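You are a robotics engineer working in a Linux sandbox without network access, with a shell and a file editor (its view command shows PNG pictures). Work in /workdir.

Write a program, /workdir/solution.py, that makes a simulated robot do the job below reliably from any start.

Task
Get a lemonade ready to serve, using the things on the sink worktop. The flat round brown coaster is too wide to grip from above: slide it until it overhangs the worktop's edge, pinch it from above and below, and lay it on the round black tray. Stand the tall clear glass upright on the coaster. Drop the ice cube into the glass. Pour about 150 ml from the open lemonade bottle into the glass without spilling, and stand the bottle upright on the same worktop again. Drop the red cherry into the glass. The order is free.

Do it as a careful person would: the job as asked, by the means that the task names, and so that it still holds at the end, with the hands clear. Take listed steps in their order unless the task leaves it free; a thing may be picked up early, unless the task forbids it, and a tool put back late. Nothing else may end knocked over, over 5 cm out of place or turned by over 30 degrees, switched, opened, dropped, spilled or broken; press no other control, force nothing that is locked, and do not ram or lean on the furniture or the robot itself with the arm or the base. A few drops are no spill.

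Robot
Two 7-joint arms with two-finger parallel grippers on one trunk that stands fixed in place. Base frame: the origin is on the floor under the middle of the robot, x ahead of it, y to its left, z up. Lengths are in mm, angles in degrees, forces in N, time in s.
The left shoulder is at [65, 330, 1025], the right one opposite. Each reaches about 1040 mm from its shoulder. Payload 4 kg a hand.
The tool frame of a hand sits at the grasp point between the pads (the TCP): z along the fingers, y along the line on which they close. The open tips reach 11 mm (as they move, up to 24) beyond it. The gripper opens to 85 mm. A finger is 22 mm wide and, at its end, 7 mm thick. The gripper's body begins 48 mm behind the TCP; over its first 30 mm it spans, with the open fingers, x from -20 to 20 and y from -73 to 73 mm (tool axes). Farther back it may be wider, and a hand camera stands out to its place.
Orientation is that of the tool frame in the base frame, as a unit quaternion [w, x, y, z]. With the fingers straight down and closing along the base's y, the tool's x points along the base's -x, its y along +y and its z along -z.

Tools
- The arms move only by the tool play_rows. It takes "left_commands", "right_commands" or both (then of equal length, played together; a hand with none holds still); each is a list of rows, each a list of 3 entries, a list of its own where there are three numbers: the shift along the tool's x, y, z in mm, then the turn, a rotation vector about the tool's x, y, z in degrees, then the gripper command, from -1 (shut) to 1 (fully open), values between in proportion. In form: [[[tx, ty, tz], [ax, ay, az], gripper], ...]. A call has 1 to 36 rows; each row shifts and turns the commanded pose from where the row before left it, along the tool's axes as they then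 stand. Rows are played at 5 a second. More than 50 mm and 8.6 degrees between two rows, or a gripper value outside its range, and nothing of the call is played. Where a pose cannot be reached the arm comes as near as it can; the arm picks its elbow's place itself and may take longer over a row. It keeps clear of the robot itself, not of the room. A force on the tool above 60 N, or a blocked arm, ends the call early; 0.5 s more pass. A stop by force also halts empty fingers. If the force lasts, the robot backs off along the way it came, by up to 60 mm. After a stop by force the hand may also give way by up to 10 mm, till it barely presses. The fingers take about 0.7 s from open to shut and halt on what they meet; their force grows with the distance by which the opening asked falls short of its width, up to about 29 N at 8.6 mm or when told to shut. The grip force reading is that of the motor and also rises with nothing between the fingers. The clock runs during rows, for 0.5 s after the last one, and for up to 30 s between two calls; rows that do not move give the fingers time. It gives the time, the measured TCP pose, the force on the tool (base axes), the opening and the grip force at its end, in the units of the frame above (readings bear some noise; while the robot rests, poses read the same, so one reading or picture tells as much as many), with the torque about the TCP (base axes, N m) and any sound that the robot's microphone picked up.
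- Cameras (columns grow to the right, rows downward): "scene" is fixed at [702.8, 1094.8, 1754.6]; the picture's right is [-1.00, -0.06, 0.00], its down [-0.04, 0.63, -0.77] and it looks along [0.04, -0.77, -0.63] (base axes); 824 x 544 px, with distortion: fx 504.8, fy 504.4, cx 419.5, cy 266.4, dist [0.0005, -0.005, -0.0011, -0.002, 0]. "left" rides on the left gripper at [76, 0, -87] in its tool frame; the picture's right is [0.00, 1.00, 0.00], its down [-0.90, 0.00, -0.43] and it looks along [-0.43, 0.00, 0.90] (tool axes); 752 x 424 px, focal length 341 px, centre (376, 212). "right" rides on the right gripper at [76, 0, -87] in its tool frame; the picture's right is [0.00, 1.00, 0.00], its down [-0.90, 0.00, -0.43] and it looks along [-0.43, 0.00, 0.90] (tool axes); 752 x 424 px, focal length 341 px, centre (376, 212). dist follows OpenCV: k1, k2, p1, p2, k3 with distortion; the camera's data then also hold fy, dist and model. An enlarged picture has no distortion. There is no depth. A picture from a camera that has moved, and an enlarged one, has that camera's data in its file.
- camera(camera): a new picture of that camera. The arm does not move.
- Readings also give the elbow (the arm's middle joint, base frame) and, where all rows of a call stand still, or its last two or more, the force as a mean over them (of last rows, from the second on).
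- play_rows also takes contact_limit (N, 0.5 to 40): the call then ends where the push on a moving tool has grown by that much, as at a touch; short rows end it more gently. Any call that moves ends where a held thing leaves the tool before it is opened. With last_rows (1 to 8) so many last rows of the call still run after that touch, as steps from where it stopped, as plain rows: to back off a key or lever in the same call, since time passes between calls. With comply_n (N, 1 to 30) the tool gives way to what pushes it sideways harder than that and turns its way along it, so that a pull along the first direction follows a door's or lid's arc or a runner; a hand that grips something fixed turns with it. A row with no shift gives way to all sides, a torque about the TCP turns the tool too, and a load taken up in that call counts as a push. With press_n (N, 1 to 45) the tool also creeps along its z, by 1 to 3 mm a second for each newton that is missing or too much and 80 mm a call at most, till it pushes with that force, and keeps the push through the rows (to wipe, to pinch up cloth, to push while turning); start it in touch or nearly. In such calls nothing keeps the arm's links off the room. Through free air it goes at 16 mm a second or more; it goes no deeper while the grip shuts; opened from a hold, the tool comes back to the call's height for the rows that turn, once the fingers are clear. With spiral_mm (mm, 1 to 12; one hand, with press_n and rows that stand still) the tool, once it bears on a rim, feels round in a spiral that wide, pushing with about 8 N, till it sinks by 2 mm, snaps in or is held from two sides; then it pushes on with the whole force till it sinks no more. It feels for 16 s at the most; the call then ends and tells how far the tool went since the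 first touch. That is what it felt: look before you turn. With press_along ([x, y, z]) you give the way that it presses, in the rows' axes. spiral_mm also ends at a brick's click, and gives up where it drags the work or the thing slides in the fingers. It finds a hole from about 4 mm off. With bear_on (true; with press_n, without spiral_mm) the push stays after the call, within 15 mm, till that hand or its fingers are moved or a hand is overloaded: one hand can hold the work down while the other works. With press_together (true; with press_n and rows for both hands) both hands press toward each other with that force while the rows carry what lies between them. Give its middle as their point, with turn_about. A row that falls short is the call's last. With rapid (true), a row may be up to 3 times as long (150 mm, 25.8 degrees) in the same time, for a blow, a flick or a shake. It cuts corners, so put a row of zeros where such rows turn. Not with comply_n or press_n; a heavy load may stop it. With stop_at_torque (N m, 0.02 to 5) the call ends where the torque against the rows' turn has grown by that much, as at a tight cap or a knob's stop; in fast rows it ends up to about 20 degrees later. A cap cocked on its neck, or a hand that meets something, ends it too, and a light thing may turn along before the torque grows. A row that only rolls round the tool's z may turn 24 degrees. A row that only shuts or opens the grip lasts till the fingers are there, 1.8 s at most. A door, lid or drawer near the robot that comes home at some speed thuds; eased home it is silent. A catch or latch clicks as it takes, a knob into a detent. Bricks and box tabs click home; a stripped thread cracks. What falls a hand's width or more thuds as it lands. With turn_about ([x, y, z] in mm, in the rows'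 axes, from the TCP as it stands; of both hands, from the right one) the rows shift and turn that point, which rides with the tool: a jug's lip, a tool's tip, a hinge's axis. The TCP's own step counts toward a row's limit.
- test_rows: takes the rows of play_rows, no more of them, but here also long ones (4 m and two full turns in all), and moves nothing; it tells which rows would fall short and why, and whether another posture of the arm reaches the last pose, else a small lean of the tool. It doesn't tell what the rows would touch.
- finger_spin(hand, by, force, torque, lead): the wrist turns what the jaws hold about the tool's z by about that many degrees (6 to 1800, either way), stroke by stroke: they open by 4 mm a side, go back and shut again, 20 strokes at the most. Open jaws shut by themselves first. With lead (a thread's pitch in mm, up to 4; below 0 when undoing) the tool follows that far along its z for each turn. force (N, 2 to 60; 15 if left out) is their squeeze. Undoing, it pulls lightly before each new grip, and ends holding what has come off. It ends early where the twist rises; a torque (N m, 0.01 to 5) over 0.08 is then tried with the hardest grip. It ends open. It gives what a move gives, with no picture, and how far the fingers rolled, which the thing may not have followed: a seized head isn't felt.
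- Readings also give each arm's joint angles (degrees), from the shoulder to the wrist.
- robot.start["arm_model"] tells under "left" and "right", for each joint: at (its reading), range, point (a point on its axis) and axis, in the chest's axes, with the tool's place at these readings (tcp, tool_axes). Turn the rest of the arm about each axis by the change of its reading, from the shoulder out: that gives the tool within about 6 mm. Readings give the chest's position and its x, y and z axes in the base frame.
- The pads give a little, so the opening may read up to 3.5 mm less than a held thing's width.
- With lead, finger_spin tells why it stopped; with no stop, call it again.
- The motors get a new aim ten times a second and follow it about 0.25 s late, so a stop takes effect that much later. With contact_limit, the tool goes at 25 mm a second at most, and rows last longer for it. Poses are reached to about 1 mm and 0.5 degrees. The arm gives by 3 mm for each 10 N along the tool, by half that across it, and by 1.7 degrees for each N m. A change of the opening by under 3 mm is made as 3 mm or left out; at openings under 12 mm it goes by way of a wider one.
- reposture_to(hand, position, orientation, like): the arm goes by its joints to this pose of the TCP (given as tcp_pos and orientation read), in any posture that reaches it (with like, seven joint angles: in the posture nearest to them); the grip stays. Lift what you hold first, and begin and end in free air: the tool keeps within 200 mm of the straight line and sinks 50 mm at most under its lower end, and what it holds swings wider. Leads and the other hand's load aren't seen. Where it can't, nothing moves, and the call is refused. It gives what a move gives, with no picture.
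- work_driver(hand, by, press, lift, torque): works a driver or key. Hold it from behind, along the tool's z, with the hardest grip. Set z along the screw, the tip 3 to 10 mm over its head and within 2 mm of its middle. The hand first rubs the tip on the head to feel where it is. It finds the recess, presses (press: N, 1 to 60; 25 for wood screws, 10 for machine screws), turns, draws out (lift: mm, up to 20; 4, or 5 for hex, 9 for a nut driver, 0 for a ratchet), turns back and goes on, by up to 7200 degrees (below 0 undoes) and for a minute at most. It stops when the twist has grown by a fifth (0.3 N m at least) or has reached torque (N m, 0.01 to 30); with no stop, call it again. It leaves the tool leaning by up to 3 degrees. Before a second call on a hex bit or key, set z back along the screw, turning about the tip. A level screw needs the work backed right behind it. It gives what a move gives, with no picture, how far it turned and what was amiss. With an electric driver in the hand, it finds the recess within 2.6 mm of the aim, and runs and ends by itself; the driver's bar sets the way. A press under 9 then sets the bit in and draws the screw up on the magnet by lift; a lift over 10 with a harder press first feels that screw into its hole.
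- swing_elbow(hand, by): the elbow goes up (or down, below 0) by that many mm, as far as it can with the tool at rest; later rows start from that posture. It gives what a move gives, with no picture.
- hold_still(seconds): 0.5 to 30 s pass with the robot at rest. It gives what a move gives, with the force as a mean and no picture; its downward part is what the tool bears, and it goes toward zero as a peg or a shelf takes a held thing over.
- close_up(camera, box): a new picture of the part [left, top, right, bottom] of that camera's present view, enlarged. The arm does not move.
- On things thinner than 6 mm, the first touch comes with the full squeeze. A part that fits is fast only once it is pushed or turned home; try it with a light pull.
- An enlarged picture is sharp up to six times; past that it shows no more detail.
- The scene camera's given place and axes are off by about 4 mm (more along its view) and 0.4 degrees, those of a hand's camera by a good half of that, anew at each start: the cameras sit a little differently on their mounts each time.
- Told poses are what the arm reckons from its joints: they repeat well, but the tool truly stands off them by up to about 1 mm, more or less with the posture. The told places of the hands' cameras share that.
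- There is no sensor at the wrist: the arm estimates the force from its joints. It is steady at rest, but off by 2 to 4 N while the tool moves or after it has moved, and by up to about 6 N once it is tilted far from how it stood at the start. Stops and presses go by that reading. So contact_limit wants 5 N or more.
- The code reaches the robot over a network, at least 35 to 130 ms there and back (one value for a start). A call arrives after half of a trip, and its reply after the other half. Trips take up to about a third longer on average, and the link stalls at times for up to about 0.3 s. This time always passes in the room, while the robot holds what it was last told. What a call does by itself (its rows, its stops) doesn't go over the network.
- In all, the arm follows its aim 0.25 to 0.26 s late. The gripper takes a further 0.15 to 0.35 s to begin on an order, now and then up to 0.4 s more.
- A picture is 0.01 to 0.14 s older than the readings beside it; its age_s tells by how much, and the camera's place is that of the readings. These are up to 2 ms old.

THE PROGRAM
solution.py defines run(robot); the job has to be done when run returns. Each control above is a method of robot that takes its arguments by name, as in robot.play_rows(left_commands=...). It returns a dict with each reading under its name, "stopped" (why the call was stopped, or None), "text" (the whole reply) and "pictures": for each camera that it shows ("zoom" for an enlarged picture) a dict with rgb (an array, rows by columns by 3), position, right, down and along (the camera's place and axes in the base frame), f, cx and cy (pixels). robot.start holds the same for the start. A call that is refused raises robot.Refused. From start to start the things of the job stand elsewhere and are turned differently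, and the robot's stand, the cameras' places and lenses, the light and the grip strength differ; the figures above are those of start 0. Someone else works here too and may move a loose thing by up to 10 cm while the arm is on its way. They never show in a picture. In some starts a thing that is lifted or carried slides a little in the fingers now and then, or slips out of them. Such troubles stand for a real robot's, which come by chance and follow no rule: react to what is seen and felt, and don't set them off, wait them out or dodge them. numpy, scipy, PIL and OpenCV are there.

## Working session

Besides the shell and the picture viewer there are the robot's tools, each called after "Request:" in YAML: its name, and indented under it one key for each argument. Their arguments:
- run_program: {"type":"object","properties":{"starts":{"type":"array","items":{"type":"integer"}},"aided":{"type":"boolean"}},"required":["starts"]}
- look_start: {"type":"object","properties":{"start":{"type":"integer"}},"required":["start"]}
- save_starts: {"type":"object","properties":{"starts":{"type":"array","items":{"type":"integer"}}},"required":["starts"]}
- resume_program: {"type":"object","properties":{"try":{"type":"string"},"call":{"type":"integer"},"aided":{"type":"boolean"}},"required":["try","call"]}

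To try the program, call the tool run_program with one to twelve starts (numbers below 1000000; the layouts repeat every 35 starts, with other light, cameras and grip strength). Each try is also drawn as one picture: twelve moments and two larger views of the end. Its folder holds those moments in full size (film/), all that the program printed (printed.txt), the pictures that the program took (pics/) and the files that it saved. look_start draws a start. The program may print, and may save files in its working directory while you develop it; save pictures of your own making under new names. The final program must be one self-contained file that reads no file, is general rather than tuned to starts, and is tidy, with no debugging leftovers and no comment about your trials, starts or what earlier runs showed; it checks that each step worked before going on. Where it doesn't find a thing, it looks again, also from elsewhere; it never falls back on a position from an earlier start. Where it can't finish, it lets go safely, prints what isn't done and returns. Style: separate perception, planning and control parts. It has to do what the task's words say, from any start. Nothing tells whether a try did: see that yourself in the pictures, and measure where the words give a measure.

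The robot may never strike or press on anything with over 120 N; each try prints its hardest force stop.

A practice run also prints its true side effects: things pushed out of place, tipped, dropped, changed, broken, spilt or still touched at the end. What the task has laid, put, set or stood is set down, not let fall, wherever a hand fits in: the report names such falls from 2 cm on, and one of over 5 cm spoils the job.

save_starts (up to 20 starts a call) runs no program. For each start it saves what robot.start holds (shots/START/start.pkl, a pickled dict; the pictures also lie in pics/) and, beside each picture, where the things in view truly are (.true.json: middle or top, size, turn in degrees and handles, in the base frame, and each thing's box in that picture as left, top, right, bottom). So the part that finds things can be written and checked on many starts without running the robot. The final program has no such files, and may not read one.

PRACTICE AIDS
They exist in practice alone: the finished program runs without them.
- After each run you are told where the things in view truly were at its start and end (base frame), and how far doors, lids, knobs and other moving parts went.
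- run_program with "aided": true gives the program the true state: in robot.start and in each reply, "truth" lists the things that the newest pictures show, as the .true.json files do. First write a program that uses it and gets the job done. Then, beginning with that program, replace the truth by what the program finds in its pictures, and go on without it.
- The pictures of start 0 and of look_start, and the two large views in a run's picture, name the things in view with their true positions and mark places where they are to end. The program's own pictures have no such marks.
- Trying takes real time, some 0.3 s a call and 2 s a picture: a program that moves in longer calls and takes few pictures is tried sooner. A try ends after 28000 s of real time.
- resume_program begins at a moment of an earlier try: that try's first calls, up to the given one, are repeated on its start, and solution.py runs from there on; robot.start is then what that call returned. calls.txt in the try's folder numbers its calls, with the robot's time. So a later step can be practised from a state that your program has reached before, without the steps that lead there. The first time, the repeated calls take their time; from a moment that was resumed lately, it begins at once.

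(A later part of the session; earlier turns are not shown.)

```bash
cd /workdir && sed -n 1000,1500p solution.py
```

```text
    """Tells which legs an arm can follow without touching anything, and ranks them."""

    LINK_RADIUS = 55.0
    STRENGTH = 33.8    # N m that the shoulder can still lift

    def __init__(self, arms, world, bystanders, variety):
        """bystanders: for each arm, the plan that it is taken to follow while the other one moves.
        variety: the most that is added to a leg's cost by chance, so that a plan that failed gives way to others."""
        self.arms, self.world, self.variety = arms, world, variety
        self.bystander = {side: cKDTree(self.bulk(bystanders[OTHER[side]])) for side in SIDES}

    def bulk(self, plan):
        """Points along an arm and along its load, at all poses of a plan."""
        points = list(self.arms[plan.side].links(np.array(plan.postures)))
        if plan.hold:
            axis = plan.hold.point(np.linspace(0 * UP, SHAPES[plan.hold.name][-1][1] * UP, 4))
            points += [pose.place(axis) for pose in plan.poses]
        return np.vstack(points)

    def gap_to_other_arm(self, side, points):
        return self.bystander[side].query(points, distance_upper_bound=250.0)[0] - self.LINK_RADIUS - 25.0

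    def hand_gap(self, side, poses, leg):
        """The least room that hand and load have between these poses; below zero the way is blocked."""
        shape, ignore = hand_points(leg.opening), leg.ignore
        keep = np.where(np.arange(len(shape)) < PAD_POINTS, -1.0, 4.0)
        if leg.carries:
            shape, ignore = np.vstack([shape, leg.carries.points]), ignore + (leg.carries.name,)
            keep = np.r_[keep, np.full(len(leg.carries.points), -8.0)]
        passed = sweep(poses, 20.0, 5.0)
        points = np.array([pose.p for pose in passed])[:, None] + shape @ np.array([pose.R.T for pose in passed])
        if (self.world.gap_to_room(points) < keep).any():
            return -1.0
        gap = self.world.gap_to_things(points, ignore).min() - leg.margin
        if leg.takes:
            shutting = [hand_points(width)[:PAD_POINTS] for width in np.arange(WIDTHS[leg.takes.name], leg.opening, 12)]
            gap = min(gap, self.world.gap_to_things(poses[-1].place(shutting), ignore).min())
        if gap < 0:
            return gap
        column = gap_to_cylinder(points, self.arms[side].shoulder, 65.0, 70.0)
        return min(gap, column.min(), self.gap_to_other_arm(side, points[::3, ::3]).min())

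    def clearance(self, pose, opening):
        """The room that an empty hand has in this pose."""
        points = pose.place(hand_points(opening))
        return min(self.world.gap_to_room(points).min(), self.world.gap_to_things(points).min())

    def arm_gap(self, side, links):
        """The room that elbow and forearm have."""
        forearm = links[:, Arm.ELBOW:Arm.WRIST + 1]
        lowest = forearm - UP * self.LINK_RADIUS / 2
        gap = np.minimum(self.world.gap_to_things(lowest), self.world.gap_to_room(lowest))
        return np.minimum(gap, self.gap_to_other_arm(side, forearm)).min(1) - self.LINK_RADIUS

    def follow(self, side, ways, q, loads=0.0):
        """Tracks ways of equal length from the postures q; gives the postures and a cost for each way."""
        arm, postures = self.arms[side], []
        reached, loads = np.ones(len(ways), bool), np.broadcast_to(loads, len(ways))
        slack, bend, gap, reserve = np.full((4, len(ways)), 99.0)
        for k in range(1, len(ways[0])):
            ends = [way[k - 1:k + 1] for way in ways]
            count = 1 + int(max(max(distance / 70, angle / 14) for distance, angle in (a.gap(b) for a, b in ends)))
            steps = [a.toward(b, np.arange(1, count + 1) / count) for a, b in ends]
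            for i in range(count):
                last = i == count - 1
                q, miss = arm.solve(q, [way[i] for way in steps], 7 if last else 4)
                links = arm.links(q)
                reached &= miss < (2.0 if last else 8.0)
                slack, bend = np.minimum(slack, arm.slack(q)), np.minimum(bend, q[:, 3])
                gap = np.minimum(gap, self.arm_gap(side, links))
                reserve = np.minimum(reserve, self.STRENGTH - arm.moment(links, loads))
            postures.append(q)
        cost = (np.maximum(0, 15 - slack) / 6 + np.maximum(0, 35 - bend) / 10 + np.maximum(0, 25 - gap) / 15
                + np.maximum(0, 2 - reserve) + np.maximum(0, arm.swivel(links) - 40) / 30
                + np.maximum(0, 150 - arm.elbow_height(q)) / 100)
        return np.stack(postures, 1), np.where(reached & (gap > 0) & (reserve > 0), cost, np.inf)

    def appended(self, side, offers):
        """For offers of (plan, leg, cost): the plans with the leg added, where it can be followed."""
        if offers[0][0].poses:
            q = np.array([plan.postures[-1] for plan, _, _ in offers])
        else:
            q = self.arms[side].postures_for([leg.poses[0] for _, leg, _ in offers])
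            offers = offers * (len(q) // len(offers))
        longest = max(len(leg.poses) for _, leg, _ in offers)
        ways = [plan.way_along(leg) + leg.poses[-1:] * (longest - len(leg.poses)) for plan, leg, _ in offers]
        loads = [MASSES.get(leg.carries.name, 0.0) if leg.carries else 0.0 for _, leg, _ in offers]
        postures, costs = self.follow(side, ways, q, loads)
        return [Plan(side, plan.poses + tuple(leg.poses), plan.postures + tuple(angles[:len(leg.poses)]),
                     leg.takes or plan.hold, plan.legs + (leg,), cost + more)
                for (plan, leg, cost), angles, more in zip(offers, postures, costs) if np.isfinite(more)]

    def extend(self, plans, stage, wanted):
        """The plans, each with a leg of this stage added; the likeliest are judged first, till there are enough."""
        offers = sorted(((plan, leg, plan.cost + leg.cost + self.variety * random.random())
                         for plan in plans for leg in stage(plan)), key=lambda offer: offer[2])
        found, batch = [], []
        for index, (plan, leg, cost) in enumerate(offers, 1):
            gap = self.hand_gap(plan.side, plan.way_along(leg), leg)
            if gap >= 0:
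                batch.append((plan, leg, cost + max(0.0, 20 - gap) / 12))
            if batch and (len(batch) == 8 + 2 * wanted or index == len(offers)):
                found, batch = sorted(found + self.appended(plan.side, batch), key=lambda p: p.cost), []
                if len(found) >= wanted and found[0].cost < cost + 1.0:
                    break
        return found[:2 * wanted]

    def search(self, start, *stages):
        """Plans that lead from the start through one leg of each stage; best first."""
        for wanted in (3, 24):
            plans, exhausted = [start], True
            for stage in stages:
                plans = self.extend(plans, stage, wanted)
                exhausted &= len(plans) < wanted
            if plans or exhausted:
                break
        return plans

    def swing_is_clear(self, side, start, goal):
        """Whether the hand stays clear while the joints turn evenly from one posture to another."""
        p, R, _, _ = self.arms[side].forward(start + np.linspace(0, 1, 20)[:, None] * (goal - start))
        points = p[:, None] + hand_points(OPEN) @ R.transpose(0, 2, 1)
        return min(self.world.gap_to_room(points).min(), self.world.gap_to_things(points).min()) > 20


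def sighting(target, R, below, distance):
    """The pose with axes R whose camera has the target at this distance, so many degrees under the fingers' line."""
    ray = np.array([-np.sin(np.radians(below)), 0.0, np.cos(np.radians(below))])
    return holding(EYE + distance * ray, target, R)


def lowest_corner(opening, pitch):
    """In the tool frame: the middle of the fingertips' lower edge, for a hand that is pitched down."""
    return np.array([-11.0 if pitch < 90 else 0.0, 0.0, fingertip(opening)])


def pad_point(opening, pitch, height):
    """In the tool frame: the point that lies so high over the fingertips' lower edge, and best within the pads."""
    inward, p = np.interp(pitch, (50, 70, 90), (0.7 * height, 0.85 * height, 11.0)), np.radians(pitch)
    return np.array([inward - 11.0, 0.0, fingertip(opening) - (height - inward * np.cos(p)) / np.sin(p)])


def station(side, arm):
    """A plan that has an idle hand out of the other arm's way."""
    outward = 55.0 if side == "left" else -55.0
    pose = Pose(arm.shoulder + heading(outward) * 400 + UP * 245, aim(outward, 70))
    return Plan(side, (pose,), (arm.postures_for([pose])[0],), legs=(Leg([pose]),))


@dataclass
class Tilt:
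    """Poses of the hand that tip the bottle about its lip over the glass."""
    hold: Hold
    glass: np.ndarray
    azimuth: float     # where the hand points
    sense: float       # +1 tips the bottle's mouth to the hand's right

    ANGLES = (0, 30, 45, 60, 75, 90, 110)
    SHORT = (100, 40, 10, 8, 7, 7, 7)          # of the lip, before the middle of the glass
    ABOVE = (140, 110, 75, 38, 24, 20, 20)     # of the lip, over the rim

    @property
    def flow(self):
        return heading(self.azimuth - 90 * self.sense)

    def lip(self, angle):
        short, above = np.interp(angle, self.ANGLES, self.SHORT), np.interp(angle, self.ANGLES, self.ABOVE)
        return self.glass - self.flow * short + UP * (GLASS_HEIGHT + above)

    def pose(self, angle):
        lip = UP * BOTTLE_HEIGHT + heading(self.hold.azimuth - 90 * self.sense) * (MOUTH_RADIUS - 2)
        R = turn(heading(self.azimuth), self.sense * angle) @ self.hold.level(self.azimuth)
        return holding(self.hold.point(lip), self.lip(angle), R)

    def poses(self, begin, end):
        between = [angle for angle in self.ANGLES if min(begin, end) < angle < max(begin, end)]
        return [self.pose(angle) for angle in sorted(between, reverse=end < begin) + [end]]


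class Dosing:
    """Decides how the bottle is tipped, from the amounts that are seen in the glass after each step."""

    YIELD, WEIR = 25.0, 15.0    # ml that a degree frees; ml that flow in a step at one degree over the brim

    def __init__(self, amount):
        self.amount, self.gain = amount, 0.0

    def note(self, amount):
        self.amount, self.gain = amount, float(np.clip(amount - self.amount, 0.0, 18.0))

    def is_enough(self):
        """Whether the stream that is still under way makes up what is missing."""
        return self.amount + 0.7 * self.gain >= SERVING

    def step(self):
        """Degrees by which to tip on, for a flow that dwindles as the glass fills."""
        wanted = float(np.clip((SERVING - self.amount) / 3, 4.0, 12.0))
        return wanted / self.YIELD + 0.6 * (wanted - self.gain) / self.WEIR


class Moves:
    """The ways in which each thing can be handled. A stage yields the legs that might follow a plan."""

    TOP_GRASPS = (  # the pitch; that of the look before, and its sight line, oblique because steel glares from above
        (40, 40, 12), (50, 50, 4), (90, 90, 38), (82, 82, 44), (68, 50, 4), (90, 50, 4))
    FITS = (  # room between the pads, margin, how far off the thing's middle (of its width), and the cost of that
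        (36, MARGIN, 0, 0.0), (20, MARGIN, 0, 0.7), (11, 0.0, 0, 2.5), (11, 0.0, -0.3, 4.0), (11, 0.0, 0.3, 4.0))
    FORK_OPENING, PINCH_OPENING, LAY_OPENING = 55.0, 50.0, 26.0
    RESTS_INSIDE = 15.0    # of the coaster's middle, behind the worktop's edge
    LIFT = 66.0            # of a carried thing's foot: it clears the tray's rim even if the thing slides a little

    def __init__(self, arms, world):
        self.arms, self.world = arms, world

    def azimuths(self, side, place, widest, step):
        """Directions in which a hand may point at a place, with their turn from the arm's own."""
        outward = azimuth_of(place - self.arms[side].shoulder)
        return [(outward + swing, abs(swing)) for swing in np.arange(-widest, widest + 1, step)]

    def reach_cost(self, side, place):
        return apart(place, self.arms[side].shoulder) / 400

    # ---- a free hand ----

    def views(self, target, azimuth, elevation, distance):
        """Poses from which the camera sees a target, as nearly as they may in this direction."""
        def stage(plan):
            for swing, nearer, below in itertools.product(range(-45, 46, 15), (1.0, 0.85, 1.2), (20, 10)):
                pose = sighting(target, aim(azimuth + swing, elevation - below), below, distance * nearer)
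                yield Leg([pose], abs(swing) / 15 + abs(1 - nearer) * 6 + (below < 20) * 0.5
                          + self.reach_cost(plan.side, target))
        return stage

    @staticmethod
    def transits(goal):
        """Ways to a pose: straight, or up, across and down."""
        def stage(plan):
            now = plan.poses[-1]
            yield Leg([goal])
            for height in (1130.0, 1210.0, 1290.0):
                over = [pose.at_height(max(height, pose.p[2])) for pose in (now, goal)]
                yield Leg(over + [goal], height / 2000)
                yield Leg([over[0], Pose(over[1].p, now.R), over[1], goal], 0.2 + height / 2000)
        return stage

    def heights(self, pose):
        """Poses in free air near this one, at which the arm can change its posture."""
        def stage(plan):
            inward = unit(vec(self.arms[plan.side].shoulder - pose.p, 0.0))
            for pull, height, lean in itertools.product((0, 80, 160, 240, -80), (1270, 1210, 1130), (0, 25)):
                high = Pose(pose.p + inward * pull, turn(np.cross(UP, inward), lean) @ pose.R)
                deep = max(0.0, self.world.worktop.coordinates(high.p)[0] - 150)
                yield Leg([high.at_height(max(height, pose.p[2]))],
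                          abs(pull) / 200 + deep / 100 + (1270 - height) / 60 + lean / 15)
        return stage

    # ---- the coaster ----

    def forks(self, slant):
        """Two fingertips are stood behind the coaster, to draw it to the edge at this slant."""
        place, azimuth = self.world.places["coaster"], self.world.worktop.azimuth + slant
        seated = np.sqrt(COASTER_RADIUS ** 2 - (self.FORK_OPENING / 2) ** 2)

        def stage(plan):
            for pitch in (75, 88, 60, 50):
                start = holding(lowest_corner(self.FORK_OPENING, pitch),
                                place + heading(azimuth) * (seated + 20) + UP * 1.5, aim(azimuth, pitch))
                touching = start.moved(-heading(azimuth) * (20 - 4.5 / np.tan(np.radians(pitch))))
                poses = [start.moved(-heading(azimuth) * back + UP * rise)
                         for back, rise in ((130, 130), (70, 60), (0, 25), (0, 0))]
                yield Leg(poses, abs(pitch - 75) / 30 + abs(slant) / 30 + self.reach_cost(plan.side, place),
                          self.FORK_OPENING, ("coaster",), takes=Hold.of("coaster", place, touching), looks=3)
        return stage

    def draws(self, plan):
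        now, worktop = plan.poses[-1], self.world.worktop
        pull = -heading(plan.hold.azimuth)
        inside = worktop.coordinates(now.place(plan.hold.foot))[0]
        end = now.moved(pull * (inside - self.RESTS_INSIDE) / (-pull @ heading(worktop.azimuth)))
        from_corner = worktop.coordinates(end.place(plan.hold.foot))[1] - worktop.right_end
        if from_corner > 28:
            yield Leg([end], max(0.0, 75 - from_corner) / 30, self.FORK_OPENING, carries=plan.hold)

    def leaves(self, plan):
        ahead = heading(plan.hold.azimuth)
        clear = plan.poses[-1].moved(ahead * 8)
        yield Leg([clear, clear.moved(UP * 30), clear.moved(UP * 110 - ahead * 50)], 0.0, self.FORK_OPENING,
                  ("coaster",))

    def shoves(self, plan):
        """Shut fingertips push a fallen coaster off the tray's rim: inward over the rim, or away along the worktop."""
        world, place, tray = self.world, self.world.places["coaster"], self.world.places["tray"]
        if any(world.rests_on(name, "coaster", COASTER_RADIUS) for name in DISPLACES):
            return    # it would ride on what lies under it
        outward = azimuth_of(place - tray)
        height, ways = 1.5, [heading(outward + off) * far for off in range(-90, 91, 10) for far in (60, 90, 120)]
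        if world.beyond_rim(place) < 8:
            height, ways = TRAY_RIM + 2.5, [heading(outward) * (88 - apart(place, tray))]
        for way in (way for way in ways if world.worktop.margin(place + way) > 20):
            room = min(gap_to_cylinder(np.linspace(place, place + way, 6)[1:], *cylinder).min()
                       for cylinder in world.cylinders(but=("tray", "coaster")))
            cost = (max(0.0, COASTER_RADIUS - room) / 6 + max(0.0, 95 - abs(world.beyond_rim(place + way))) / 12
                    + np.linalg.norm(way) / 100 + self.reach_cost(plan.side, place))
            for quarter, pitch in itertools.product(range(0, 360, 90), (85, 70)):
                R = aim(azimuth_of(way) + quarter, pitch)
                behind = holding(lowest_corner(0.0, pitch), vec(place, tray[2] + height) - unit(way) * 80, R)
                yield Leg([sighting(place, R, 20, distance) for distance in (300, 230)]
                          + [behind.moved(UP * 40), behind, behind.moved(way + unit(way) * 20)],
                          cost + (85 - pitch) / (15 if quarter else 5), 0.0, ("coaster",), margin=0.0)

    def pinches(self, plan):
        """A level hand takes the overhang by its faces, with the lower finger clear of the worktop."""
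        place, worktop = self.world.places["coaster"], self.world.worktop
        inside = worktop.coordinates(place)[0]
        for slant, roll in itertools.product(range(-50, 51, 10), (90, -90)):
            a = np.radians(slant)
            short = max(24.0, (inside + 5 + 11 * abs(np.sin(a))) / np.cos(a))
            if short < COASTER_RADIUS - 10:
                azimuth = worktop.azimuth + slant
                pinch = holding(UP * fingertip(0), place + UP * COASTER_THICKNESS / 2 - heading(azimuth) * short,
                                aim(azimuth, 0, roll))
                before = pinch.backed(45)
                yield Leg([before.moved(UP * 120), before, pinch], short / 12 + self.reach_cost(plan.side, place),
                          self.PINCH_OPENING, ("coaster",), takes=Hold.of("coaster", place, pinch), looks=1)

    def lays(self, plan):
        """The coaster is taken up and in over the worktop, and comes down on the tray with its far edge first."""
        hold, now, goal = plan.hold, plan.poses[-1], self.world.places["tray"] + UP * TRAY_FLOOR
        far_edge = hold.point(heading(hold.azimuth) * COASTER_RADIUS)
        for (azimuth, swing), (lift, inward, cost) in itertools.product(
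                self.azimuths(plan.side, goal, 60, 15), ((80, 60, 0.2), (80, 0, 1.2), (200, 60, 0.5), (200, 0, 1.5))):
            R = turn(heading(azimuth + 90), 40) @ hold.level(azimuth)
            down = holding(far_edge, goal + heading(azimuth) * COASTER_RADIUS + UP * 3, R)
            raised = now.moved(UP * lift + heading(self.world.worktop.azimuth) * inward)
            yield Leg([now.moved(UP * 18), raised, down.moved(UP * (lift - 15) - heading(azimuth) * 50), down],
                      swing / 60 + cost, COASTER_THICKNESS, carries=hold)

    def lowerings(self, plan):
        """The open lower finger takes the coaster's near edge down to the tray and slips out."""
        now = plan.poses[-1]
        ahead = unit(vec(now.R[:, 2], 0.0))
        far_edge = now.place(plan.hold.point(heading(plan.hold.azimuth) * COASTER_RADIUS))
        under = np.array([0.0, -np.sign(now.R[2, 1]) * (self.LAY_OPENING / 2 + 7), fingertip(self.LAY_OPENING)])
        low = holding(under, vec(far_edge - ahead * 90, self.world.places["tray"][2] + TRAY_FLOOR + 5), now.R)
        out = low.moved(-ahead * 20)
        yield Leg([low, out, out.moved(-ahead * 40 + UP * 110)], 0.0, self.LAY_OPENING, ("coaster",))

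    # ---- glass and bottle ----

    def side_grasps(self, name):
        place = self.world.places[name]
        styles, rise = {"glass": (((10, 88), (25, 98), (40, 115)), 0),
                        "bottle": (((0, 100), (12, 100), (20, 100)), 65)}[name]

        def stage(plan):
            for (azimuth, swing), (pitch, height) in itertools.product(self.azimuths(plan.side, place, 75, 15), styles):
                grasp = Pose(place + UP * height, aim(azimuth, pitch))
                poses = [grasp.backed(back).moved(UP * rise * share)
                         for back, share in ((150, 1), (90, 1), (66, 0.5), (44, 0), (22, 0), (0, 0))]
                yield Leg(poses, swing / 60 + pitch / 30 + self.reach_cost(plan.side, place),
                          ignore=(name,), takes=Hold.of(name, place, grasp), looks=5)
        return stage

    def detours(self, plan, end):
        """Ways for a load, with a cost for each: straight, nearer to the robot, high up, or first drawn in."""
        start, shoulder = self.lifted(plan), self.arms[plan.side].shoulder
        yield [start, end], 0.0
        for share, pull in itertools.product((0.15, 0.5), (100, 190)):
            between = start.toward(end, [share])[0]
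            yield [start, between.moved(unit(vec(shoulder - between.p, 0.0)) * pull), end], 0.2 + pull / 400
        yield [start, start.moved(UP * 140), end.at_height(start.p[2] + 140), end], 1.5
        inward = unit(vec(shoulder - start.p, 0.0)) * 110
        yield [plan.poses[-1].moved(inward + UP * 12), start.moved(inward), end], 3.0

    def lifted(self, plan):
        """The pose above the plan's last one in which the load's foot is at carrying height or more."""
        now = plan.poses[-1]
        return now.moved(UP * max(0.0, self.world.worktop.height + self.LIFT - now.place(plan.hold.foot)[2]))

    def carries(self, goal, halts=False):
        """The thing stays upright and is stood at the goal. It may halt where the camera sees the goal past it."""
        def stage(plan):
            hold, start = plan.hold, plan.poses[-1]
            for azimuth, swing in self.azimuths(plan.side, goal, 60, 20):
                down = holding(hold.foot, goal, hold.level(azimuth))
                over = holding(hold.foot, vec(goal, self.world.worktop.height + self.LIFT), down.R)
                aside = heading(azimuth + 90) * np.copysign(160, (start.p - goal) @ heading(azimuth + 90))
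                halt = over.moved(aside - heading(azimuth) * 150) if halts else over
                for way, cost in self.detours(plan, halt):
                    yield Leg(way + [over, down], cost + swing / 60, WIDTHS[hold.name], ("coaster",), hold)
        return stage

    @staticmethod
    def releases(plan):
        clear = plan.poses[-1].backed(85)
        rise = 65 if plan.hold.name == "bottle" else 10
        yield Leg([clear, clear.backed(45).moved(UP * rise)], ignore=(plan.hold.name,))

    def pour_starts(self, plan):
        """The bottle is brought beside the glass, so that it will pour toward the other arm."""
        glass = self.world.places["glass"]
        for azimuth, swing in self.azimuths(plan.side, glass, 45, 15):
            tilt = Tilt(plan.hold, glass, azimuth, 1.0 if plan.side == "left" else -1.0)
            for way, cost in self.detours(plan, tilt.pose(0)):
                yield Leg(way, cost + swing / 60, 2 * BOTTLE_RADIUS, carries=plan.hold, tilt=tilt)

    @staticmethod
    def pours(plan):
        tilt = plan.legs[-1].tilt
        yield Leg(tilt.poses(0, tilt.ANGLES[-1]), 0.0, 2 * BOTTLE_RADIUS, carries=plan.hold, tilt=tilt)

    def watches(self, tilt):
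        """The other hand looks into the glass from the side, across the stream."""
        target = tilt.glass + UP * 75

        def stage(plan):
            for slant, distance in itertools.product(range(20, 161, 10), (290, 340, 400)):
                azimuth = tilt.azimuth + tilt.sense * slant
                pose = holding(EYE, target - heading(azimuth) * distance + UP * 195, aim(azimuth, 0))
                yield Leg([pose], abs(slant - 50) / 30 + distance / 100)
        return stage

    # ---- ice and cherry ----

    def top_grasps(self, name):
        place, width = self.world.places[name], WIDTHS[name]
        middle = place + UP * SHAPES[name][0][1] / 2

        def stage(plan):
            outward = azimuth_of(place - self.arms[plan.side].shoulder)
            azimuths = [(azimuth, swing / 90) for azimuth, swing in self.azimuths(plan.side, place, 120, 20)]
            if name == "ice":
                azimuths = [(self.world.ice_yaw + quarter + off,
                             abs(off) / 10 + abs(wrap(self.world.ice_yaw + quarter + off - outward)) / 90)
                            for quarter in range(0, 360, 90) for off in (0, -12, 12, -26, 26)]
            for (azimuth, cost), (pitch, view_pitch, below) in itertools.product(azimuths, self.TOP_GRASPS):
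                R = aim(azimuth, pitch)
                poses = [sighting(middle, aim(azimuth, view_pitch), below, distance) for distance in (260, 190)]
                cost += (pitch - view_pitch) / 60 + self.reach_cost(plan.side, place)
                cost += abs(pitch - 50) / 80 if name == "ice" else (90 - pitch) / 15
                for room, margin, off, tight in self.FITS:
                    grasp = holding(pad_point(width, pitch, middle[2] - place[2] - 2.0),
                                    middle + heading(azimuth) * off * width, R)
                    yield Leg(poses + [grasp.backed(45), grasp], cost + tight, width + room, (name, "coaster"),
                              takes=Hold.of(name, place, grasp), margin=margin)
        return stage

    def drops(self, plan):
        """The thing is brought to where the camera sees the glass's floor, then near the glass and over its mouth."""
        hold, start, glass = plan.hold, self.lifted(plan), self.world.places["glass"]
        middle = hold.point(UP * SHAPES[hold.name][0][1] / 2)
        taken = np.degrees(np.arcsin(-hold.upright[2, 2]))
        for (azimuth, swing), pitch in itertools.product(self.azimuths(plan.side, glass, 60, 20), (30, 40, 50, 65)):
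            view = sighting(glass + UP * 30, aim(azimuth, 23), 22, 320)
            over = holding(middle, glass + UP * (GLASS_HEIGHT + 24), aim(azimuth, pitch))
            near = over.moved(-heading(azimuth) * 75 + UP * 15)
            high = [pose.at_height(near.p[2] + 80) for pose in (start, view)]
            for way, more in ([start], 0.0), ([start, high[0]], 0.4), ([start, *high], 0.8):
                yield Leg(way + [view, near, over], swing / 60 + abs(pitch - taken) / 60 + more, WIDTHS[hold.name],
                          ("coaster",), hold, margin=0.0 if more else MARGIN)

    # ---- free places ----

    def free_places(self, name, near):
        """Places on the worktop where a thing would stand well apart from the others, nearest first."""
        worktop = self.world.worktop
        places = np.array([worktop.at(inward, leftward) for inward in range(80, 420, 40)
                           for leftward in range(-600, 600, 40)])
        room = np.minimum(self.world.gap_to_things(places, (name,)), worktop.margin(places) + 30)
        room = np.minimum(room, gap_to_cylinder(places, self.world.places["tray"], TRAY_RADIUS, TRAY_RIM) + 30)
        return sorted(places[room > 100], key=lambda place: apart(place, near))


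class Planner:
    """Chooses the hand and the poses for a step. Each method gives its plans best first."""

    SUITABLE = 3.0    # the cost up to which a posture is as good as the planned one

    def __init__(self, arms, world, bystanders, variety=0.0):
        self.arms, self.world, self.bystanders = arms, world, bystanders
        self.moves, self.judge = Moves(arms, world), Judge(arms, world, bystanders, variety)

    def supposing(self, name, place):
        return Planner(self.arms, self.world.with_place(name, place), self.bystanders, self.judge.variety)

    def by_either_hand(self, *stages, sides=SIDES):
        return sorted((plan for side in sides for plan in self.judge.search(Plan(side), *stages)),
                      key=lambda plan: plan.cost)

    def onward(self, state, *stages):
        """Plans that go on from where a hand is now."""
        return self.judge.search(state, *stages)

    # ---- the steps ----

    def push(self):
        """Draw the coaster to a place on the edge at which it can be pinched."""
        plans, moves = [], self.moves
        for slant in sorted(range(-60, 61, 12), key=abs):
            pushes = self.by_either_hand(moves.forks(slant), moves.draws, moves.leaves)
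            if pushes:
```

```bash
cd /workdir && sed -n 1500,1960p solution.py
```

```text
            if pushes:
                spot = pushes[0].legs[1].poses[-1].place(pushes[0].hold.foot)
                pinches = self.supposing("coaster", spot).pinch()
                plans += [replace(push, cost=push.cost + pinches[0].cost) for push in pushes if pinches]
            if plans and min(plan.cost for plan in plans) < 8.5 + abs(slant) / 12:
                break
        return sorted(plans, key=lambda plan: plan.cost)

    def shove(self):
        return self.by_either_hand(self.moves.shoves)

    def pinch(self):
        return self.by_either_hand(self.moves.pinches, self.moves.lays, self.moves.lowerings)

    def shift(self, name, goal, halts=False):
        return self.by_either_hand(self.moves.side_grasps(name), self.moves.carries(goal, halts), self.moves.releases)

    def drop(self, name):
        return self.by_either_hand(self.moves.top_grasps(name), self.moves.drops)

    def pour(self):
        plans = self.by_either_hand(self.moves.side_grasps("bottle"), self.moves.pour_starts, self.moves.pours)
        return [plan for plan in plans if self.watch(plan)] or plans

    def watch(self, pouring):
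        """Plans for the other hand that let it see a pouring and keep out of its way."""
        bystanders = {**self.bystanders, pouring.side: pouring.last_leg}
        return Judge(self.arms, self.world, bystanders, self.judge.variety).search(
            Plan(OTHER[pouring.side]), self.moves.watches(pouring.legs[-1].tilt))

    def make_room(self, plan_step, needed):
        """Plans that stand the glass or the bottle aside, if that frees the way for a step that needs other things."""
        for name in ("glass", "bottle"):
            if name in needed or name not in self.world.places or self.world.rests_on(name, "tray", TRAY_RADIUS):
                continue
            if plan_step(self.supposing(name, None)):
                for place in self.moves.free_places(name, self.world.places[name])[:12]:
                    plans = self.shift(name, place)
                    if plans and plan_step(self.supposing(name, place)):
                        return plans
        return []

    # ---- getting there ----

    def escape(self, state, opening):
        """The short way out for a hand that stands too close to something; none if it stands free."""
        now = state.poses[-1]
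        if self.judge.clearance(now, opening) > MARGIN + 4:
            return []
        ways = [[now, now.backed(back), now.backed(back).moved(UP * rise)]
                for back, rise in ((0, 110), (40, 90), (90, 60), (90, 0))]
        _, costs = self.judge.follow(state.side, ways, np.tile(state.postures[-1], (len(ways), 1)))
        room = [np.mean([min(self.judge.clearance(pose, opening), 20.0) for pose in sweep(way, 15.0, 5.0)])
                for way in ways]
        return ways[np.argmax(room - np.minimum(costs, 100.0))][1:]

    def fitted(self, plan, arrivals):
        """Ways that arrive at the plan's first pose, dearer as they leave the arm less able to go on; best first."""
        postures = np.array([plan.postures[0]] + [way.postures[-1] for way in arrivals])
        _, costs = self.judge.follow(plan.side, [plan.poses[:1] + plan.poses] * len(postures), postures)
        costs, elbows = np.minimum(costs, 6.0), self.arms[plan.side].links(postures)[:, Arm.ELBOW]
        strays = np.linalg.norm(elbows - elbows[0], axis=1)
        extras = 3 * np.maximum(0, costs - costs[0]) + np.maximum(0, strays - 90) / 35
        return sorted((replace(way, cost=way.cost + extra) for way, extra in zip(arrivals, extras[1:])),
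                      key=lambda way: way.cost)

    def suits(self, state, plan):
        """Whether an arm that has come to the plan's first pose is about as able to go on as was planned."""
        return self.fitted(plan, [state])[0].cost < self.SUITABLE

    def direct_way(self, state, plan, limit):
        """Poses that lead to the plan's first pose without a change of posture and within a cost, or None."""
        ways = self.fitted(plan, self.onward(state, self.moves.transits(plan.poses[0])))
        return ways[0].poses[1:] if ways and ways[0].cost < limit else None

    def ways_with_swing(self, state, plan):
        """A way up into free air, and those that lead from there, in a new posture, down to the plan."""
        downs = self.fitted(plan, self.judge.search(Plan(plan.side), self.moves.heights(plan.poses[0]),
                                                    self.moves.transits(plan.poses[0])))
        options = [(up, [down for down in downs
                         if self.judge.swing_is_clear(plan.side, up.postures[-1], down.postures[0])])
                   for up in self.onward(state, self.moves.heights(state.poses[-1])) or [state]]
        return min(((up, downs) for up, downs in options if downs), key=lambda pair: pair[0].cost + pair[1][0].cost,
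                   default=(state, []))


# ======================================================================
# Control
# ======================================================================

FAST, STEADY, SLOW, CREEP = (45.0, 8.0), (24.0, 4.5), (12.0, 3.0), (2.5, 1.0)   # mm and degrees a row
ROWS_A_CALL = 36
GRIPS = {  # the openings asked in turn, and the widths that the thing may then have; the soft cherry is eased into
    "coaster": ((0.0,), 3, 10), "glass": ((0.0,), 56, 68), "bottle": ((0.0,), 52, 70), "ice": ((0.0,), 21, 30),
    "cherry": ((28.0, 22.0, 16.5), 17.2, 21.5)}


class Trouble(Exception):
    """A step did not go as planned."""


class Link:
    """The calls to the robot, and its latest readings."""

    def __init__(self, robot):
        self.robot, self.readings = robot, robot.start

    @property
    def clock(self):
        return self.readings["clock"]

    def call(self, tool, **arguments):
        try:
            reply = getattr(self.robot, tool)(**arguments)
        except self.robot.Refused as refusal:
            raise Trouble(f"{tool} was refused: {refusal}") from refusal
        if "left_tcp_pos" in reply:
            self.readings = reply
        return reply


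class Hand:
    """One arm with its gripper and its camera."""

    def __init__(self, link, side):
        self.link, self.side = link, side
        self.opening, self.hold = OPEN, None
        self.goal, self.settles_at = None, -1.0
        self.lens = Picture(link.readings["pictures"][side]).in_frame(self.measured)
        self.eye = find_eye(self.lens)

    def reading(self, name):
        return self.link.readings[f"{self.side}_{name}"]

    @property
    def measured(self):
        w, x, y, z = self.reading("orientation")
        return Pose(np.array(self.reading("tcp_pos"), float), Rotation.from_quat([x, y, z, w]).as_matrix())

    @property
    def pose(self):
        """Where the hand comes to rest: the readings show that only a while after a move."""
        return self.goal if self.link.clock < self.settles_at else self.measured

    @property
    def posture(self):
        return np.array(self.reading("joint angles"), float)

    @property
    def width(self):
        return float(np.clip(self.reading("gripper_width"), 0.0, OPEN))

    @property
    def state(self):
        """The hand as it is now, as the beginning of a plan."""
        return Plan(self.side, (self.pose,), (self.posture,), self.hold)

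    def has(self, name):
        _, low, high = GRIPS[name]
        return low <= self.width <= high

    def rows(self, poses):
        """The rows that lead through these poses, the first of which is where the hand stands."""
        return [[a.local(b.p).tolist(), rotation_vector(a.R.T @ b.R).tolist(), 2 * self.opening / OPEN - 1]
                for a, b in zip(poses, poses[1:])]

    def play(self, poses, **options):
        """Plays a row for each step between the poses; gives the reason if the hand was stopped."""
        for begin in range(0, len(poses) - 1, ROWS_A_CALL):
            part, self.settles_at = poses[begin:begin + ROWS_A_CALL + 1], -1.0
            stopped = self.link.call("play_rows", **{f"{self.side}_commands": self.rows(part)}, **options)["stopped"]
            if stopped or (self.hold and not self.has(self.hold.name)):
                return stopped or "its load is gone"
            distance, angle = self.measured.gap(part[-1])
            if distance > 10 or angle > 4:
                return f"it fell short by {distance:.0f} mm and {angle:.0f} degrees"
            self.goal, self.settles_at = part[-1], self.link.clock + 0.8
        return None

    def can_follow(self, poses):
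        reply = self.link.call("test_rows", **{f"{self.side}_commands": self.rows([self.pose, *poses])})
        return "fall short" not in reply["text"]

    def move(self, poses, pace=FAST):
        """Goes through the poses in straight lines, and makes sure of the arrival and of the load."""
        passed = [self.pose]
        for pose in poses:
            if max(passed[-1].gap(pose)) > 0.7:
                passed += sweep([passed[-1], pose], *pace)
        stopped = self.play(passed[1:])
        if stopped:
            raise Trouble(f"the {self.side} hand was stopped: {stopped}")

    def carry(self, poses):
        """Like move, but makes sure first that the load has come up."""
        self.move(poses[:1], STEADY)
        self.move(poses[1:], STEADY)

    def nudge(self, pose):
        """Plays at least one row toward a pose, however near it is."""
        stopped = self.play(sweep([self.pose, pose], *SLOW))
        if stopped:
            raise Trouble(f"the {self.side} hand was stopped: {stopped}")

    def feel(self, pose, force=7.0):
        """Creeps toward a pose until something is touched; tells whether something was."""
        touched = self.play(sweep([self.pose, pose], *CREEP), contact_limit=force)
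        if self.hold and not self.has(self.hold.name):
            raise Trouble(f"the {self.hold.name} has left the {self.side} hand")
        return bool(touched)

    def swing(self, pose, posture):
        """Goes by the joints into another posture; tells whether the robot found a way."""
        x, y, z, w = Rotation.from_matrix(pose.R).as_quat().tolist()
        self.settles_at = -1.0
        try:
            stopped = self.link.call("reposture_to", hand=self.side, position=pose.p.tolist(),
                                     orientation=[w, x, y, z], like=posture.tolist())["stopped"]
        except Trouble:
            return False
        if stopped:
            raise Trouble(f"the {self.side} arm was stopped: {stopped}")
        return True

    def raise_elbow(self):
        self.link.call("swing_elbow", hand=self.side, by=400)

    def open_to(self, opening):
        self.opening, self.hold = float(min(opening, OPEN)), None
        self.play([self.pose] * 2)

    def take(self, hold):
        """Shuts the fingers and makes sure that the thing is between them."""
        wide = self.opening
        for opening in GRIPS[hold.name][0]:
            self.open_to(opening)
        if not self.has(hold.name):
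            width = self.width
            self.open_to(wide)
            raise Trouble(f"the fingers shut to {width:.0f} mm and did not hold the {hold.name}")
        self.hold = hold

    def picture(self, around=None):
        """The camera's whole view, or the part of it around some points, enlarged."""
        if around is None:
            data = self.link.call("camera", camera=self.side)["pictures"][self.side]
        else:
            box = self.lens.box_around(self.pose.local(around))
            data = self.link.call("close_up", camera=self.side, box=box)["pictures"]["zoom"]
        pose, fingers = self.measured, [finger_parts(self.width, side) for side in (1, -1)]
        hidden = [np.vstack(pair) for parts in fingers for pair in zip(parts, parts[1:3])]
        hidden += [np.vstack([parts[2], parts[2] - UP * 25]) for parts in fingers]
        return Picture({**data, "position": pose.place(self.eye)}, [pose.place(part) for part in hidden])


# ======================================================================
# The job
# ======================================================================

class Changed(Trouble):
    """Something is not where the plan had it, so that a new plan is needed."""


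class Blocked(Trouble):
    """There is no plan for a step while the things stand as they do."""


class Lost(Trouble):
    """A thing is not seen where it was looked for."""

    def __init__(self, name):
        super().__init__(f"the {name} is not in sight")
        self.name = name


class Crew:
    """Both hands, with what they know of the room: moves them about and keeps that knowledge fresh."""

    def __init__(self, robot):
        start = robot.start
        self.link = Link(robot)
        self.hands = {side: Hand(self.link, side) for side in SIDES}
        self.arms = {side: Arm(start["arm_model"][side], start["chest position"], start["chest axes"])
                     for side in SIDES}
        self.stations = {side: station(side, self.arms[side]) for side in SIDES}
        self.world, self.setbacks = None, 0

    def holder(self, name):
        return next((hand for hand in self.hands.values() if hand.hold and hand.hold.name == name), None)

    def planner(self):
        """A planner that takes an idle arm to be at its station."""
        return self.planner_with({side: hand.state if hand.hold else self.stations[side]
                                  for side, hand in self.hands.items()})

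    def present_planner(self):
        return self.planner_with({side: hand.state for side, hand in self.hands.items()})

    def planner_with(self, bystanders):
        return Planner(self.arms, self.world, bystanders, float(np.clip(self.setbacks - 1, 0, 4)) / 2)

    def straighten(self, hand):
        """Raises an elbow that has sunk to one side."""
        arm = self.arms[hand.side]
        if arm.swivel(arm.links(hand.posture[None]))[0] > 35:
            hand.raise_elbow()

    def onward(self, hand, *stages, such_that=bool):
        """The best plan that goes on from where the hand is, and that the robot can follow."""
        self.stand_by(OTHER[hand.side])
        self.straighten(hand)
        for plan in self.present_planner().onward(hand.state, *stages)[:6]:
            if hand.can_follow(plan.poses[1:]) and such_that(plan):
                return plan
        raise Trouble(f"the {hand.side} hand has no way to go on")

    # ---- moving a free hand ----

    def travel(self, plan):
        """Brings a hand to the plan's first pose, in a posture that suits the plan; tells whether there was a way."""
        hand, planner = self.hands[plan.side], self.present_planner()
        hand.move(planner.escape(hand.state, hand.width), STEADY)
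        hand.opening = plan.legs[0].opening
        if self.go_directly(hand, plan, planner.SUITABLE) and planner.suits(hand.state, plan):
            return True
        return self.go_with_swing(hand, plan) or self.go_directly(hand, plan, np.inf)

    def go_directly(self, hand, plan, limit):
        way = self.present_planner().direct_way(hand.state, plan, limit)
        if way is None or not hand.can_follow([*way, *plan.poses[1:]]):
            return False
        hand.move(way)
        self.straighten(hand)
        return True

    def go_with_swing(self, hand, plan):
        up, downs = self.present_planner().ways_with_swing(hand.state, plan)
        hand.move(up.poses[1:])
        for down in downs[:4]:
            if hand.swing(down.poses[0], down.postures[0]):
                hand.move(down.poses[1:])
                self.straighten(hand)
                return True
        return False

    def stand_by(self, side):
        hand, plan = self.hands[side], self.stations[side]
        if not hand.hold and hand.pose.gap(plan.poses[0])[0] > 20 and not self.travel(plan):
            raise Trouble(f"the {side} hand cannot get out of the way")

    def begin(self, plans, what):
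        """Brings a hand to the beginning of the first plan that the robot can follow."""
        firsts = list({id(plan.legs[0]): plan.legs[0] for plan in plans}.values())
        for alike in ([plan for plan in plans if plan.legs[0] is leg] for leg in firsts[:5]):
            hand = self.hands[alike[0].side]
            self.stand_by(OTHER[hand.side])
            if self.travel(alike[0]):
                for plan in alike:
                    if hand.can_follow(plan.poses):
                        return plan
        raise Trouble(f"no way was found to {what}")

    # ---- looking ----

    SURVEYS = (  # inward and leftward of the point looked at, slant toward the middle, elevation, distance
        [(inward, 350 * side, slant * -side, elevation, distance) for side in (1, -1) for
         inward, slant, elevation, distance in ((160, -35, 57, 530), (390, -20, 42, 660), (390, 20, 42, 660),
                                                (160, 35, 57, 530))],
        [(inward, leftward, slant, 50, 560) for leftward in (-480, -200, 200, 480)
         for inward, slant in ((130, -25), (400, 25))])

    def view(self, target, slant, elevation, distance):
        """Brings the camera of a free hand to see a target; gives that hand, or None if it cannot get there."""
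        planner = self.planner()
        stage = planner.moves.views(target, self.world.worktop.azimuth + slant, elevation, distance)
        try:
            plans = planner.by_either_hand(stage, sides=[side for side in SIDES if not self.hands[side].hold])
            return self.hands[self.begin(plans, "look there").side]
        except Trouble:
            return None

    def tour(self, views):
        """Pictures of the worktop from these views."""
        pictures = []
        for inward, leftward, *sight in views:
            target = self.world.worktop.at(inward, leftward)
            hand = self.view(target, *sight)
            if hand:
                middle = target + np.vstack([circle(230, 12), circle(130, 12) + UP * 160])
                pictures += [hand.picture(), hand.picture(middle)]
        return pictures

    def glance(self):
        """A first idea of the room, from all three cameras as they stand."""
        scene = Picture(self.link.call("camera", camera="scene")["pictures"]["scene"])
        return find_room([scene] + [hand.picture() for hand in self.hands.values()])

    def survey(self):
        """Finds the worktop and everything on it, from more sides while something is missing."""
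        found, pictures = self.glance() or self.glance(), []
        if found is None:
            raise Lost("tray")
        for views in self.SURVEYS:
            self.world = unexplored(found)
            pictures += self.tour(views)
            self.world = found = find_all(pictures) or found
            if all(name in self.world.places or self.search(name, pictures) for name in WIDTHS):
                break

    def inspect(self, name, place, slants):
        """Looks around a place from close by, till the thing is seen plainly or from two sides; tells whether."""
        height, others, hints = SHAPES[name][-1][1], self.world.with_place(name, None), []
        for slant in slants:
            hand = self.view(place + UP * height / 2, slant, 48, 260 + height + 200 * (name == "tray"))
            if hand:
                pictures = [hand.picture(), hand.picture(place + corners((-55, 55), (-55, 55), (0, height)))]
                found = sightings(others, name, pictures, place)[0]
                if found.score >= SEEN[name]:
                    plain = found.score >= SEEN[name] + 0.12 and apart(found.place, place) < 30
                    if plain or any(apart(found.place, hint) < 10 for hint in hints):
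                        self.world = noted(self.world, name, found)
                        return True
                    place = found.place
                    hints.append(place)
        return False

    def search(self, name, pictures):
        """Inspects the places at which these pictures hint at a thing; tells whether it was found."""
        guesses = sightings(self.world, name, pictures)[:4]
        return any(self.inspect(name, guess.place, (20, -35, 0)) for guess in guesses)

    def look_for(self, name, hand):
        """Finds a thing again near its last place, and notices what else was moved; gives the whole view."""
        around = self.world.places[name] + body_points(name) * [1.6, 1.6, 1.15]
        pictures = [hand.picture(), hand.picture(around)]
        held = [other.hold.name for other in self.hands.values() if other.hold]
        self.world = notice_moves(self.world, pictures, but=(name, *held))
        found = find_near(self.world, name, pictures)
        if found is None:
            raise Lost(name)
        self.world = noted(self.world, name, found)
        return pictures[0]

    def relocate(self, name):
        """Looks for a lost thing from other sides, and then all over the worktop; tells whether it was found."""
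        if name in self.world.places and self.inspect(name, self.world.places[name], (0, -45, 45, 20)):
            return True
        known, pictures = self.world if name == "tray" else self.world.with_place(name, None), []
        for views in self.SURVEYS:
            self.world = unexplored(known)
            pictures += self.tour(views)
            self.world = known
            if self.search(name, pictures):
                return True
        return False


class Pouring:
    """One hand tips the bottle while the other one's camera watches the bottle's neck and the level."""

    RESTING, STEEPEST = 60.0, Tilt.ANGLES[-1]    # degrees
```

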